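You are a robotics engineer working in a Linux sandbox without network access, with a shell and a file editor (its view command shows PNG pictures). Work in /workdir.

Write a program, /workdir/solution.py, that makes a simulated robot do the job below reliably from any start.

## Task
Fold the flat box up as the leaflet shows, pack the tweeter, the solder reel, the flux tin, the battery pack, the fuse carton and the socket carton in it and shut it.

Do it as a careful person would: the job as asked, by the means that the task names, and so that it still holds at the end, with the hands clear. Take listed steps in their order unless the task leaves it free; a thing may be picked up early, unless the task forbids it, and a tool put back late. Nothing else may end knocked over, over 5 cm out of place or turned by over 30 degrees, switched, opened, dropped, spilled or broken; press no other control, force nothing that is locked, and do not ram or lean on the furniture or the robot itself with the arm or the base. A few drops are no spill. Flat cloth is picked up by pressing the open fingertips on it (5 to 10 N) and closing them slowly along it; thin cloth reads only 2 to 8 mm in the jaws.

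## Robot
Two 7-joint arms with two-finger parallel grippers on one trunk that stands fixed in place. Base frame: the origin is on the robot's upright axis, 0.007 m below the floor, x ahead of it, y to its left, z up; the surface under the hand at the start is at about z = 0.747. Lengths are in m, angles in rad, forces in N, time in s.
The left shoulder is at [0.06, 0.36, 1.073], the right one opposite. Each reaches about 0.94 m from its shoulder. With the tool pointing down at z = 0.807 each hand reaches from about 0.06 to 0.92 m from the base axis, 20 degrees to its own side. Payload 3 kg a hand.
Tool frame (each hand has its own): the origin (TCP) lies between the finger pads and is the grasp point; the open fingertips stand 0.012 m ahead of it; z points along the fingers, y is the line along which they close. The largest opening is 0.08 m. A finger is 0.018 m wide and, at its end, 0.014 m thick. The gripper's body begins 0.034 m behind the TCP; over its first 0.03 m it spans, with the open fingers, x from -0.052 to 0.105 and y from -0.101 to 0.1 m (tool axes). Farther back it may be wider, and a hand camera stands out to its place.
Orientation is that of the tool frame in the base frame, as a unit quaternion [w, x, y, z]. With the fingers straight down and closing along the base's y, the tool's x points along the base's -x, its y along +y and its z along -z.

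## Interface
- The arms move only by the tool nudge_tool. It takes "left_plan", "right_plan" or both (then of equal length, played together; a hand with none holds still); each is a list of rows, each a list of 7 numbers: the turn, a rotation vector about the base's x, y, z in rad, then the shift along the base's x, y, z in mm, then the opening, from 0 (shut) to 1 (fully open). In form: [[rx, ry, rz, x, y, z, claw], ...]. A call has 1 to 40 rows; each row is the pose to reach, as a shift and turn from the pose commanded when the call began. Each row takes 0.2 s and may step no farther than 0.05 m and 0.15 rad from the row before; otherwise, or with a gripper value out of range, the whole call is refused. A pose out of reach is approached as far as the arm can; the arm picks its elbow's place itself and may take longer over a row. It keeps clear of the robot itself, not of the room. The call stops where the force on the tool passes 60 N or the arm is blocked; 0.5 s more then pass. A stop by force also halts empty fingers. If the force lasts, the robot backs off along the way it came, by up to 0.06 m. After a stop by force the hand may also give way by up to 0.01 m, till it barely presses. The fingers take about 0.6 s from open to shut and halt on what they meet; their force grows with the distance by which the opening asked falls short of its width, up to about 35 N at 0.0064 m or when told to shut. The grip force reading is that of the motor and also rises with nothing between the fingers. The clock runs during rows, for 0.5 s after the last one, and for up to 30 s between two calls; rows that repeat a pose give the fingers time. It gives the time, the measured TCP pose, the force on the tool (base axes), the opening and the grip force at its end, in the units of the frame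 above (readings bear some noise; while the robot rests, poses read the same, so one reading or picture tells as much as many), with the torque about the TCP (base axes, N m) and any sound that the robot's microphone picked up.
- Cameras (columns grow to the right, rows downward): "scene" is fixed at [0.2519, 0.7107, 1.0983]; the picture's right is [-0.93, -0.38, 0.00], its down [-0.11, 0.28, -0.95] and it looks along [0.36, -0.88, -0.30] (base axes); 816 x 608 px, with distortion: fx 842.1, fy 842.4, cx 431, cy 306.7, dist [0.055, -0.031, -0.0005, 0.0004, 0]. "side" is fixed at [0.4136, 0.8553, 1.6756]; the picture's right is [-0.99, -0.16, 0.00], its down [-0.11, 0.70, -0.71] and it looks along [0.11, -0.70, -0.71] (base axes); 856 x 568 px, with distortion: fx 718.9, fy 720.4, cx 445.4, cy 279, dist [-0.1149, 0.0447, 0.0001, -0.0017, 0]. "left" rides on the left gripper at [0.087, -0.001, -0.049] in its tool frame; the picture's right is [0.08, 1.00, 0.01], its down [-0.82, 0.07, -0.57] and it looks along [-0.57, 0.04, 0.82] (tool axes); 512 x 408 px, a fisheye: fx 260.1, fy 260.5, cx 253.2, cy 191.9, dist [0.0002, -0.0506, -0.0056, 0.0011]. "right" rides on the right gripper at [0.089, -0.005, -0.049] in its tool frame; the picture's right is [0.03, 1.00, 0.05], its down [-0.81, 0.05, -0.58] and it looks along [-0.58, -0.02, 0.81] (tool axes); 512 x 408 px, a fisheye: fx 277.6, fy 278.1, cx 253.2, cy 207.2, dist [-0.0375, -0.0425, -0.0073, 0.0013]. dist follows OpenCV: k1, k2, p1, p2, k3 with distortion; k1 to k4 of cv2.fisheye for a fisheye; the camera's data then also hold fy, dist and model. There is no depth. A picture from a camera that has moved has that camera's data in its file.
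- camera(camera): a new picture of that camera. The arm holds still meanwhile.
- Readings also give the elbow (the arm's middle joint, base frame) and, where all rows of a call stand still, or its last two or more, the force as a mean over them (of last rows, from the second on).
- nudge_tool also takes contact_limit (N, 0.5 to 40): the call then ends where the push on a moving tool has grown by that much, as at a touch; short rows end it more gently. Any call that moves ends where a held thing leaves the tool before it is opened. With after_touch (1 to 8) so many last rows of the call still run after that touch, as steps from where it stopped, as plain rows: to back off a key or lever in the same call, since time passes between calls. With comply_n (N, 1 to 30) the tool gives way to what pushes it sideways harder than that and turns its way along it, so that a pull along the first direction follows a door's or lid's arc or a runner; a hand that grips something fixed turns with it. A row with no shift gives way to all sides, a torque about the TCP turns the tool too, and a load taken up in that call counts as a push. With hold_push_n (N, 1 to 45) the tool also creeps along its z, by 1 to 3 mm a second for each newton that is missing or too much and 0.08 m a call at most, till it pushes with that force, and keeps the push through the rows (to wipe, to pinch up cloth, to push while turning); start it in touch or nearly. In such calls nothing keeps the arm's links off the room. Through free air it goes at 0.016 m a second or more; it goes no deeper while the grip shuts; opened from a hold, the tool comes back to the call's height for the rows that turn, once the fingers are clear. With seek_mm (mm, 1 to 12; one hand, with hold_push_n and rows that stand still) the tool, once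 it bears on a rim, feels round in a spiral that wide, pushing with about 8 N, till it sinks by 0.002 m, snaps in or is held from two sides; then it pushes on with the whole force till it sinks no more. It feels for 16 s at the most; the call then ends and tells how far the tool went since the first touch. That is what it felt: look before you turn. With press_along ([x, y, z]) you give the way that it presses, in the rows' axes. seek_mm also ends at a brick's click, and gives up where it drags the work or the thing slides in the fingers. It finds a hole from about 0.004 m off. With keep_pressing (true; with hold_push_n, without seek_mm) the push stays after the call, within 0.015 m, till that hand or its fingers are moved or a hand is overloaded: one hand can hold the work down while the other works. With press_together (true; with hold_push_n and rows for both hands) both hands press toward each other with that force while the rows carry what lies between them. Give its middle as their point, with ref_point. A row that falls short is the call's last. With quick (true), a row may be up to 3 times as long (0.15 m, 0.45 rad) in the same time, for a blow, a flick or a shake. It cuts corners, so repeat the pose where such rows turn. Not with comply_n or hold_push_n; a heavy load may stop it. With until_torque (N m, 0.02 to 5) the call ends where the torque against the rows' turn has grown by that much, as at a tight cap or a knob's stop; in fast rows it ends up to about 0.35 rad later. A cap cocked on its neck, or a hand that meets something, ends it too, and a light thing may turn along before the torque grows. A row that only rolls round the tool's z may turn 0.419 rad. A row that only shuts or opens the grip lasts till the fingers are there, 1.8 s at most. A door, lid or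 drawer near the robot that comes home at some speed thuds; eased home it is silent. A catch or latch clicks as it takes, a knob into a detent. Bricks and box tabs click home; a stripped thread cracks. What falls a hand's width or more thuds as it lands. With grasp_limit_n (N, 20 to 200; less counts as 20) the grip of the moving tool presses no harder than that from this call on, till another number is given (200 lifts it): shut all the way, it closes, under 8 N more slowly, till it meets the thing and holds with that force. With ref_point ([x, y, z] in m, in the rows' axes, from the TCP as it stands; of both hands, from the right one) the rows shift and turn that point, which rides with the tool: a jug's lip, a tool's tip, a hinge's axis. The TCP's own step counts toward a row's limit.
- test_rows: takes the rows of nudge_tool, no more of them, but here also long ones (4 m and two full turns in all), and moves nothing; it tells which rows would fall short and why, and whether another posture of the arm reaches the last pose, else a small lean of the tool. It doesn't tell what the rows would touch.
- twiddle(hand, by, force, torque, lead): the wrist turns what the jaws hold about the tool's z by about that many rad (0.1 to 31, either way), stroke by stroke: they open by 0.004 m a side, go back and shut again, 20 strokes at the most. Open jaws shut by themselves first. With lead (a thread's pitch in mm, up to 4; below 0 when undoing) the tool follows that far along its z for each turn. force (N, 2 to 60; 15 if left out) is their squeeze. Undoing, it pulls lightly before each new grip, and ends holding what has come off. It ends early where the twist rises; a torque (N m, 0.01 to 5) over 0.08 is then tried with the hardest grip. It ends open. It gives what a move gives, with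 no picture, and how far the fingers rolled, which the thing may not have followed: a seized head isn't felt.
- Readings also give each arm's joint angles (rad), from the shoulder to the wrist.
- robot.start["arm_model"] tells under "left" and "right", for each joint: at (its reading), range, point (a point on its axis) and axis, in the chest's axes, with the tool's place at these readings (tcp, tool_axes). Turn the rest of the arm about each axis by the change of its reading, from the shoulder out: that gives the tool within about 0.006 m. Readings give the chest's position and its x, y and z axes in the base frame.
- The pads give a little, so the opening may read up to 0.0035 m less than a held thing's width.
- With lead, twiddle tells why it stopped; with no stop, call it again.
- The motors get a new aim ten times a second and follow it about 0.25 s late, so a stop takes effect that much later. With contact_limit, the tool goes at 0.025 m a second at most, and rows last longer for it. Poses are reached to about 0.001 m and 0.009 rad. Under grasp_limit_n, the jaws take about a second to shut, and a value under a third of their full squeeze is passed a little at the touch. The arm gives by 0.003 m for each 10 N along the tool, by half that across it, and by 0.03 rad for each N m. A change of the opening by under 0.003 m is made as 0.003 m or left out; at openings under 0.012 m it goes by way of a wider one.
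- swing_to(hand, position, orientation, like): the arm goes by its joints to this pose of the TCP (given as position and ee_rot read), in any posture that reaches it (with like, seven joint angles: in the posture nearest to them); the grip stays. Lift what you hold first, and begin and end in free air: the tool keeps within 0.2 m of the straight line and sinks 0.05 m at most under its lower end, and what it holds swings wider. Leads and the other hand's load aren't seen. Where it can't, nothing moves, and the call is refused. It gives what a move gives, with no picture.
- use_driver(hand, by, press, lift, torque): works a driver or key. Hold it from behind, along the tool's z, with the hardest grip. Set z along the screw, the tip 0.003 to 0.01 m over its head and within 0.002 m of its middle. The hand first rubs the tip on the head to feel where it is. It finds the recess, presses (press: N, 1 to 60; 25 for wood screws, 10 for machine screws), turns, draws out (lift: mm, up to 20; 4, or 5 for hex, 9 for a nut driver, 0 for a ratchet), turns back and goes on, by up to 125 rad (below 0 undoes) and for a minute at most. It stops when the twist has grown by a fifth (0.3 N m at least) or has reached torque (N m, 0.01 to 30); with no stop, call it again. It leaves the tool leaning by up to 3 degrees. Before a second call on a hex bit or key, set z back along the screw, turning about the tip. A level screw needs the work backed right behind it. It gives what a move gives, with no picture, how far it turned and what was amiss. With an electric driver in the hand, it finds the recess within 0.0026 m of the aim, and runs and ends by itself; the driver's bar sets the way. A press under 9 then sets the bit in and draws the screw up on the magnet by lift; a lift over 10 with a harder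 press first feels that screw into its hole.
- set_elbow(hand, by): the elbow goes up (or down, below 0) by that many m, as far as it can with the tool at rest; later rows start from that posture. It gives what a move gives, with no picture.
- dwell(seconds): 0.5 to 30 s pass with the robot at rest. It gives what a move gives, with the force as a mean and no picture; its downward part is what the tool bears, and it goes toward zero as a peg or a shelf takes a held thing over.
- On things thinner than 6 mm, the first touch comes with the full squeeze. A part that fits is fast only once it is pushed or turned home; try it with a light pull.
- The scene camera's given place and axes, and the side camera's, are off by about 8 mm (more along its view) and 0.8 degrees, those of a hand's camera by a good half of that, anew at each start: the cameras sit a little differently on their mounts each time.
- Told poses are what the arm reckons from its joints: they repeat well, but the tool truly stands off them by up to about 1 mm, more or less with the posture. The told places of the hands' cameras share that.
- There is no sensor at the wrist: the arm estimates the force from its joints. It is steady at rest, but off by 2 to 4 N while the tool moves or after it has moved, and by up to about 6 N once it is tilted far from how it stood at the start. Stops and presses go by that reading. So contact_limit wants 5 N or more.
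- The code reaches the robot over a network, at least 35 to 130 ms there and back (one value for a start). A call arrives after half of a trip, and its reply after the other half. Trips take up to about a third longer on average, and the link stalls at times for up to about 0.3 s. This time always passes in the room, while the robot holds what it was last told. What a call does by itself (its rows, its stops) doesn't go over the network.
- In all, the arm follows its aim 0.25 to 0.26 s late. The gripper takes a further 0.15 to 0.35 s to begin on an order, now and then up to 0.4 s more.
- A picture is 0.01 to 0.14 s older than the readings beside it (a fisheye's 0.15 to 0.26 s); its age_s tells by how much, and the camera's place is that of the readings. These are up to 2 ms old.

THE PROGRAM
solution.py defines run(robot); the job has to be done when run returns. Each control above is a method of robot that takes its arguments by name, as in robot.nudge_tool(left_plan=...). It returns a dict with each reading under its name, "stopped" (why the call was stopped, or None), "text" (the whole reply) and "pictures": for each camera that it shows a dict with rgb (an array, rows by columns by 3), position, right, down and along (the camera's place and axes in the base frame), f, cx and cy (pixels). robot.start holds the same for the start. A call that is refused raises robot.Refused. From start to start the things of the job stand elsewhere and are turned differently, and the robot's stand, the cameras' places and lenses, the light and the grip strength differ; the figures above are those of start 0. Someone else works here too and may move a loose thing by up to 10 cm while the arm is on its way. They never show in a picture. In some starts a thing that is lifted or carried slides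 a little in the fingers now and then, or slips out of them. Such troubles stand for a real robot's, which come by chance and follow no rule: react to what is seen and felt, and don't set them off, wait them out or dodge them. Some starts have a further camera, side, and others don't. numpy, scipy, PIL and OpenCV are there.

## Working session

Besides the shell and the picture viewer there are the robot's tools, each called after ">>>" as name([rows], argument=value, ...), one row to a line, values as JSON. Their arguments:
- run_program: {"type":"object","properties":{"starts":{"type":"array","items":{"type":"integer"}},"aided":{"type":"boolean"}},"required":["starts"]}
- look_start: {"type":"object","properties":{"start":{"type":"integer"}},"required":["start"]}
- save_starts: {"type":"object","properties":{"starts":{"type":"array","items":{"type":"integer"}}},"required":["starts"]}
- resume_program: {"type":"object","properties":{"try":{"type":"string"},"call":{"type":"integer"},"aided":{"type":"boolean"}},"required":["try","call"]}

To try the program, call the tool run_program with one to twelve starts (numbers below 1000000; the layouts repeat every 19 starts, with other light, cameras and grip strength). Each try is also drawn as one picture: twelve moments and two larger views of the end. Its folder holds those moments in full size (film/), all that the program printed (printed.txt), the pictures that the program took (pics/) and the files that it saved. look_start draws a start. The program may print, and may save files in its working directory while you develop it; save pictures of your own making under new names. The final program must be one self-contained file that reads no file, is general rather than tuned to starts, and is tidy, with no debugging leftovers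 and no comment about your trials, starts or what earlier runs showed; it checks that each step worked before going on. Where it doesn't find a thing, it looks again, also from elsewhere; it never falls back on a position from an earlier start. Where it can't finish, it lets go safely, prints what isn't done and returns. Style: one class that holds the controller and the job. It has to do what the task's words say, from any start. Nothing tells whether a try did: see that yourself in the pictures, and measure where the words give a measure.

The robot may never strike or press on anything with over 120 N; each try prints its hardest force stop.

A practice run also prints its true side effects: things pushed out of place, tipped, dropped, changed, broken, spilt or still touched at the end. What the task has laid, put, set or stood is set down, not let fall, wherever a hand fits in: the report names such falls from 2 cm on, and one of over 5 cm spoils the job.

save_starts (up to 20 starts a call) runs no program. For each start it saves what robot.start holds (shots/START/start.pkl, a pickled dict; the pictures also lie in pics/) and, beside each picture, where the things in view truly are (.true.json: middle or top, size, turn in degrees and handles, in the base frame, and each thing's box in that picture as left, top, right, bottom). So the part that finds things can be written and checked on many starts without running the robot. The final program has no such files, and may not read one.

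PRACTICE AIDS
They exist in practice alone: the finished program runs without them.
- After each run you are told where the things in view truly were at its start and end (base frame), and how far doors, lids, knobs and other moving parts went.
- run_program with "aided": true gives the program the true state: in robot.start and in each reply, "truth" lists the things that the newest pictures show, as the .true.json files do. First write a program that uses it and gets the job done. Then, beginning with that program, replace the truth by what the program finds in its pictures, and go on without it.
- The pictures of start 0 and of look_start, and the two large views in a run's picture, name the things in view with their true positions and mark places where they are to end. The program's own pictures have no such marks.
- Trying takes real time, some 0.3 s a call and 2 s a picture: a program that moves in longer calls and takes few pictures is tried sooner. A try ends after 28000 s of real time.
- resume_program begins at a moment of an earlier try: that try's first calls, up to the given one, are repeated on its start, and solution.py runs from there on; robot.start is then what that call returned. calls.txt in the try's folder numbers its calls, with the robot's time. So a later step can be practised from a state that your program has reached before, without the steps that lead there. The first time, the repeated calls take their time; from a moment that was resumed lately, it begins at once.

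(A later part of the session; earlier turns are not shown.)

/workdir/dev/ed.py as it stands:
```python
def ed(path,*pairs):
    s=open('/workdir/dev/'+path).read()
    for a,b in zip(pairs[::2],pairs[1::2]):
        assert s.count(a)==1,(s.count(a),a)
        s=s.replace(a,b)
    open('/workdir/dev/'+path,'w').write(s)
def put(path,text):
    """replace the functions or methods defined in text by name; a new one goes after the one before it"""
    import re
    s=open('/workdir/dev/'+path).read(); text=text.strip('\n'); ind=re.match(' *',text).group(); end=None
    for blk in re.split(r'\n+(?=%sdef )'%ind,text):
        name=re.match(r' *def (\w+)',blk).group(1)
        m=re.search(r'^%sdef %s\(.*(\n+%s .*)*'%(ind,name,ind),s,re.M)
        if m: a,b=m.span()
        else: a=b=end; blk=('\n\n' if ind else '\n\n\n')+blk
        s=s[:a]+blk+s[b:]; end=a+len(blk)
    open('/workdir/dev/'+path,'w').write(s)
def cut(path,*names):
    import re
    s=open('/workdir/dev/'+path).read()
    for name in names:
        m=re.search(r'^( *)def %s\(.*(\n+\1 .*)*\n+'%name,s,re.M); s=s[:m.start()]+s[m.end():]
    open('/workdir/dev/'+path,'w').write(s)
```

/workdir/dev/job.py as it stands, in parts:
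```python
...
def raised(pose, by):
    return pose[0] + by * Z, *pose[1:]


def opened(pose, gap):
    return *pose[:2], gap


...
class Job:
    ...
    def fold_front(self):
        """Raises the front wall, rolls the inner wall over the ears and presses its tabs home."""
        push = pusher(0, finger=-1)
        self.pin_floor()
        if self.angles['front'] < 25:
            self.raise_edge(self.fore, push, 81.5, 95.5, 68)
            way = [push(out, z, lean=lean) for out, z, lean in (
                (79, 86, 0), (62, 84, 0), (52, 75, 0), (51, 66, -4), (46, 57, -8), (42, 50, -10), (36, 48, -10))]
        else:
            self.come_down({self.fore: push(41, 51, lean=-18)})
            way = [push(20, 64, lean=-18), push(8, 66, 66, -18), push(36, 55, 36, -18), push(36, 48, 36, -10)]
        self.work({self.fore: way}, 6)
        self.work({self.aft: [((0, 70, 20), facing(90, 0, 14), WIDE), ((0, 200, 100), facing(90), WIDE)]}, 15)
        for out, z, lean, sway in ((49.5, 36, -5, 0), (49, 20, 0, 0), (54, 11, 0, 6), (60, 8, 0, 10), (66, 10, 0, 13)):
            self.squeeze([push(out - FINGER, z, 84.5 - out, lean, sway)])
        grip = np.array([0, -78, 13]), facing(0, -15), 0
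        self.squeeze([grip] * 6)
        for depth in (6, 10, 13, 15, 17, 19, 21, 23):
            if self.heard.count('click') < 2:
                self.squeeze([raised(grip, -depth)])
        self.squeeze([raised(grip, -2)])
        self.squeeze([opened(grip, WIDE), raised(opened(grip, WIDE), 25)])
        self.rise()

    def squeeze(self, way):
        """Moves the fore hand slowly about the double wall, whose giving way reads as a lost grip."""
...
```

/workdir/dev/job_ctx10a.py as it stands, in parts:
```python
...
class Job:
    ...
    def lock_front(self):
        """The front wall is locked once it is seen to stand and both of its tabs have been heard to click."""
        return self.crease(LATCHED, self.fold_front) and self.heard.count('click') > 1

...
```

```bash
cd /workdir/dev && ./S 089; ./L 089_start11 202 250 | sed 's/fold_front/ff/; s/ b\[[^]]*\] y-\?[0-9]*//' | cut -c1-120
```

```text
== 089_start11
 ! 217 fold_front heard: click, click|224 #7 0.95 in=100/90 to=79/93 fr=90/86 fe+=90/89 fe-=90/84 s-=89/87 s+=89/88|
202 raise_edge:584 l[1 -134 80] f[-1 -4 -3] g22 r[-1 61 5] f[2 5 23] in=7 to=8 fr=65 fe+=83 fe-=83
203 ff:666 l[-2 -90 43] f[1 -8 14] r[-1 61 5] f[2 5 23] in=36 to=53 fr=92 fe+=103 fe-=102
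204 ff:667 l[-2 -88 42] f[-1 -3 10] r[0 200 100] f[1 -2 0] to=55 s-=84 s+=84
205 ff:669 l[-1 -66 36] f[-0 -2 6] g36 in=48 to=66 fe+=95 fe-=95 s-=86 s+=86
206 ff:669 l[-0 -66 21] f[0 -0 4] g36 to=85 fe+=93 fe-=93 s-=89 s+=89
207 ff:669 l[-0 -68 13] f[-0 -2 6] g31 in=51 to=97 fr=90 fe+=91 fe-=91
208 ff:669 l[-0 -72 9] f[-2 -1 3] g25 in=74 to=86 fe+=90 fe-=90
209 ff:669 l[0 -75 10] f[-2 0 -0] g18 in=89 to=79
210 ff:671 l[-0 -78 13] f[-1 -2 -0] g9 in=109 to=71
211 ff:674 l[-1 -78 10] f[-0 -1 10] g9
212 ff:674 l[-1 -78 10] f[2 -2 20] g9
213 ff:674 l[-1 -78 10] f[7 -6 30] g9
214 ff:674 l[-1 -78 10] f[7 -4 35] g9
215 ff:674 l[-1 -78 10] f[9 -5 40] g9
216 ff:674 l[-1 -78 9] f[10 -5 43] g9 in=106 to=74
217 ff:674 l[-1 -78 9] f[10 -5 46] g9 in=101 to=80
218 ff:675 l[0 -78 10] f[1 -0 -2] g9 t1
219 ff:676 l[1 -78 37] f[-0 -2 -1]
220 rise:240 l[1 -78 109] f[-1 -2 -1] r[-0 200 110] f[1 -2 -1]
```

```bash
cd /workdir/dev && python - <<'E'
from ed import *
ed('job.py','''        self.squeeze([grip] * 6)
        for depth in (6, 10, 13, 15, 17, 19, 21, 23):
            if self.heard.count('click') < 2:
                self.squeeze([raised(grip, -depth)])
        self.squeeze([raised(grip, -2)])
''','''        for gap in (10, 11, 10):
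            if self.heard.count('click') < 2:
                self.squeeze([grip] * 6)
                self.squeeze([opened(grip, gap)] * 6)
                for depth in (6, 10, 13, 15, 17, 19, 21, 23):
                    if self.heard.count('click') < 2:
                        self.squeeze([raised(opened(grip, gap), -depth)])
                self.squeeze([opened(grip, gap)])
''','(79, 86, 0), (62, 84, 0), (52, 75, 0), (51, 66, -4), (46, 57, -8), (42, 50, -10), (36, 48, -10))',
'(84, 70, -6), (70, 67, -6), (59, 61, -3), (51, 53, 0), (45, 47, 0), (36, 46, -10))')
E
./R 074_start9/242:7:8:1 074_start11/189:7:8:1 074_start2/184:7:8:1
```

```text
(no output)
```

>>> resume_program(try="074_start9", call=242, aided=true)

```text
start 9: the program ran to its end; ended at 564 s after 108 calls; force stops 4, the hardest at 66 N; side effects: none; picture: runs/090_start9/film.png
truly, at the start (base frame, m): flat box middle [0.527, 0.016, 0.74], turned -160.0 degrees; tweeter middle [0.583, 0.394, 0.749], turned 91.0 degrees; flat box inside top [0.528, 0.015, 0.741], turned -160.0 degrees; solder reel middle [0.446, 0.217, 0.747], turned -84.0 degrees; flux tin middle [0.429, -0.255, 0.748], turned -14.0 degrees; battery pack middle [0.397, 0.442, 0.746], turned -158.0 degrees; fuse carton middle [0.635, -0.397, 0.747], turned -1.0 degrees; socket carton middle [0.513, -0.426, 0.747], turned 159.0 degrees; flat box left front ear middle [0.603, 0.157, 0.74], turned to -0.0 degrees (shut 90.0, open 0.0); flat box inner wall middle [0.474, 0.162, 0.74], turned to 0.0 degrees (shut 90.0, open 0.0); flat box wall top middle [0.483, 0.139, 0.74], turned to -0.0 degrees (shut 90.0, open 0.0); flat box right lid wing middle [0.494, -0.215, 0.74], turned to 0.0 degrees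 (shut 90.0, open 0.0); flat box front wall middle [0.492, 0.114, 0.74], turned to -0.0 degrees (shut 90.0, open 0.0); flat box left side middle [0.639, 0.057, 0.74], turned to 0.0 degrees (shut 90.0, open 0.0); leaflet middle [0.83, 0.103, 0.871], turned -83.0 degrees; flat box right back ear middle [0.45, -0.122, 0.74], turned to 0.0 degrees (shut 90.0, open 0.0)
truly, at the end (base frame, m): flat box middle [0.469, 0.009, 0.74], turned 177.0 degrees; tweeter middle [0.583, 0.394, 0.749], turned 91.0 degrees; flat box inside top [0.469, 0.007, 0.741], turned 177.0 degrees; solder reel middle [0.539, 0.249, 0.747], turned -81.0 degrees; flux tin middle [0.43, -0.384, 0.748], turned -37.0 degrees; battery pack middle [0.397, 0.442, 0.746], turned -158.0 degrees; fuse carton middle [0.635, -0.397, 0.747], turned -1.0 degrees; socket carton middle [0.513, -0.426, 0.747], turned 159.0 degrees; flat box inner wall middle [0.473, 0.082, 0.791], turned to 2.5 degrees (shut 90.0, open 0.0); flat box wall top middle [0.474, 0.106, 0.782], turned to 92.4 degrees (shut 90.0, open 0.0); flat box front wall middle [0.474, 0.1, 0.76], turned to 65.2 degrees (shut 90.0, open 0.0); flat box right front ear middle [0.401, 0.087, 0.766], turned to 97.8 degrees (shut 90.0, open 0.0); flat box left front ear middle [0.543, 0.079, 0.764], turned to 99.0 degrees (shut 90.0, open 0.0); flat box lid middle [0.459, -0.194, 0.74], turned to 0.0 degrees (shut 90.0, open 0.0); flat box back wall middle [0.464, -0.095, 0.74], turned to -0.0 degrees (shut 90.0, open 0.0); flat box left side middle [0.567, 0.004, 0.762], turned to 85.2 degrees (shut 90.0, open 0.0)
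truly, parts that move: flat box left front ear turns from 90 (shut) to 0 (open) degrees: -0 at the start, -18.7 to 171 on the way, 99 at the end; flat box inner wall turns from 90 (shut) to 0 (open) degrees: 0 at the start, -14.6 to 15.3 on the way, 2.5 at the end; flat box wall top turns from 90 (shut) to 0 (open) degrees: -0 at the start, -0 to 156.8 on the way, 92.4 at the end; flat box right lid wing turns from 90 (shut) to 0 (open) degrees: 0 at the start, 0 to 0.1 on the way, 0.1 at the end; flat box front wall turns from 90 (shut) to 0 (open) degrees: -0 at the start, -0 to 112.9 on the way, 65.2 at the end; flat box left side turns from 90 (shut) to 0 (open) degrees: 0 at the start, 0 to 144.9 on the way, 85.2 at the end; flat box right back ear turns from 90 (shut) to 0 (open) degrees: 0 at the start, -13.1 to 0.1 on the way, -0.9 at the end; flat box lid flap turns from 90 (shut) to 0 (open) degrees: 0 at the start, 0 to 0.1 on the way, 0.1 at the end
Setback in locking the front wall: out of reach
Setback in locking the front wall: stopped in row 3 (left hand): the force on the tool passed its limit at 66 N (the readings are from after the stop); the commanded pose is now the measured one
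Setback in locking the front wall: stopped in row 4 (left hand): the force on the tool passed its limit at 63 N (the readings are from after the stop); the commanded pose is now the measured one
locking the front wall
```

```bash
cd /workdir/dev && ./S 090; ./L 090_start9 202 350 | grep fold_front | sed 's/fold_front/ff/; s/ b\[[^]]*\] y-\?[0-9]*//' | cut -d' ' -f2- | uniq | cut -c1-120 | head -50
```

```text
== 090_start9
 ! 296 fold_front "left hand out of reach, approached as far as the arm can: row 1 (row 1: the arm cant take"| ! 323 fold_front (left: 66 N | ! 348 fold_front (left: 63 N |350 #7 0.00 fe-=99/86 to=92/68 fr=65/66 s-=85/82 fe+=98/87 s+=92/81|
ff:666 l[-0 -137 65] f[0 -3 1] r[-3 61 5] f[2 7 20] fe-=88 in=5 to=6 fr=84 fe+=88
ff:666 l[-0 -124 63] f[2 -8 4] r[-3 61 5] f[1 7 18] fe-=109 in=6 to=10 fr=93 fe+=105
ff:666 l[-1 -113 61] f[-1 -6 8] r[-3 61 5] f[1 7 19] fe-=125 in=11 to=23 fr=97 fe+=132
ff:666 l[-0 -105 55] f[2 -7 5] r[-3 61 5] f[1 7 19] to=50 fe+=136
ff:666 l[-1 -102 52] f[3 -16 14] g79 r[-3 61 5] f[1 8 18] fe-=131 to=54 fr=100 fe+=140
ff:666 l[-1 -91 40] f[-0 -9 9] g79 r[-3 62 5] f[1 9 19] fe-=153 in=8 to=60 fr=107 fe+=153
ff:667 l[-1 -89 40] f[-0 -6 6] r[0 70 20] f[-1 0 -2]
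ff:667 r[1 200 100] f[0 0 -1] fe-=151 to=58 s-=63 fe+=151
ff:669 l[-1 -66 37] f[0 -4 10] g35 fe-=165 in=6 to=83 fr=112 s-=60 fe+=165 s+=60
ff:669 l[-2 -63 25] f[-1 -0 13] g36 fe-=171 to=110 s-=57 fe+=171 s+=57
ff:669 l[-2 -63 25] f[5 2 30] g31 in=3 to=112
ff:669 l[-3 -64 25] f[5 6 40] g26 in=-2 to=118
ff:669 l[-3 -70 27] f[8 1 40] g20 in=-8 to=135 fr=103 s-=65 s+=62
ff:673 l[-4 -77 28] f[5 -10 39] g14 fe-=168 in=-15 to=153 fr=94 fe+=167
ff:673 l[-4 -77 28] f[5 -10 39] g14
ff:674 l[-4 -76 31] f[-1 -1 2] g13 t1 fe-=165 in=-11 to=157 fr=87 fe+=164
ff:666 l[0 -70 47] f[1 -2 -0] r[-1 59 5] f[3 3 18]
ff:666 l[-0 -53 52] f[-1 -6 -1] g66 r[-1 59 5] f[3 3 19] fe-=117 to=76 fr=85 fe+=120
ff:666 l[1 -68 46] f[4 -5 -1] g50 r[-1 59 5] f[2 3 19] fe-=106 to=86 fr=73 fe+=109
ff:666 l[0 -68 42] f[1 0 -1] g50 r[-1 59 5] f[2 3 18] fe-=112 in=3 to=91 fe+=116
ff:667 r[1 71 20] f[-1 1 -3]
ff:667 r[1 200 100] f[-1 1 -1] s-=80 s+=79
ff:669 l[-0 -67 40] f[4 -5 16] g50 fe-=114 to=96 s-=85 fe+=119 s+=84
ff:669 l[-2 -67 37] f[10 -8 42] g49 fe-=116 in=13 to=95 s-=90 fe+=122 s+=90
ff:669 l[-2 -67 36] f[1 -0 4] g49 in=15
ff:666 l[-0 -71 48] f[-0 -2 -2] r[-1 60 5] f[2 4 20] in=2 to=92 fe+=100
ff:666 l[0 -53 52] f[-1 -4 -4] g66 r[-1 60 5] f[3 4 21] to=82 fr=86 fe+=112
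ff:666 l[0 -66 47] f[0 -2 4] g36 r[-1 60 5] f[3 5 21] fe-=107 to=83 fr=88
ff:666 l[0 -67 43] f[-1 -2 2] g36 r[-1 60 5] f[3 4 21] to=95 fr=85
ff:667 r[1 70 20] f[-0 0 -2] fe-=105 fe+=111
ff:667 r[1 201 100] f[-0 0 -1] fe-=101 to=97 fr=83 s-=91 fe+=109 s+=91
ff:669 l[-1 -66 42] f[4 -4 19] g36 in=8 to=95
ff:669 l[-3 -66 44] f[1 1 5] g36
```

```bash
cd /workdir/dev; ls; wc -l job.py geo.py
```

```text
L
R
S
__pycache__
a.png
b.png
build.py
cam.py
cfg.py
cv.py
drift.py
driver.py
ed.py
evp.py
fake.py
geo.py
hv.py
jl.py
job.py
job_ctx10a.py
job_ctx6.py
job_ctx8a.py
job_ctx9a.py
kin.py
lib.py
m_scene.png
meet.pkl
mont.py
p.sh
pair.py
pv.py
q.py
steps.py
summ.py
sv.py
tr.py
tv.py
wrap.py
  844 job.py
  428 geo.py
 1272 total
```

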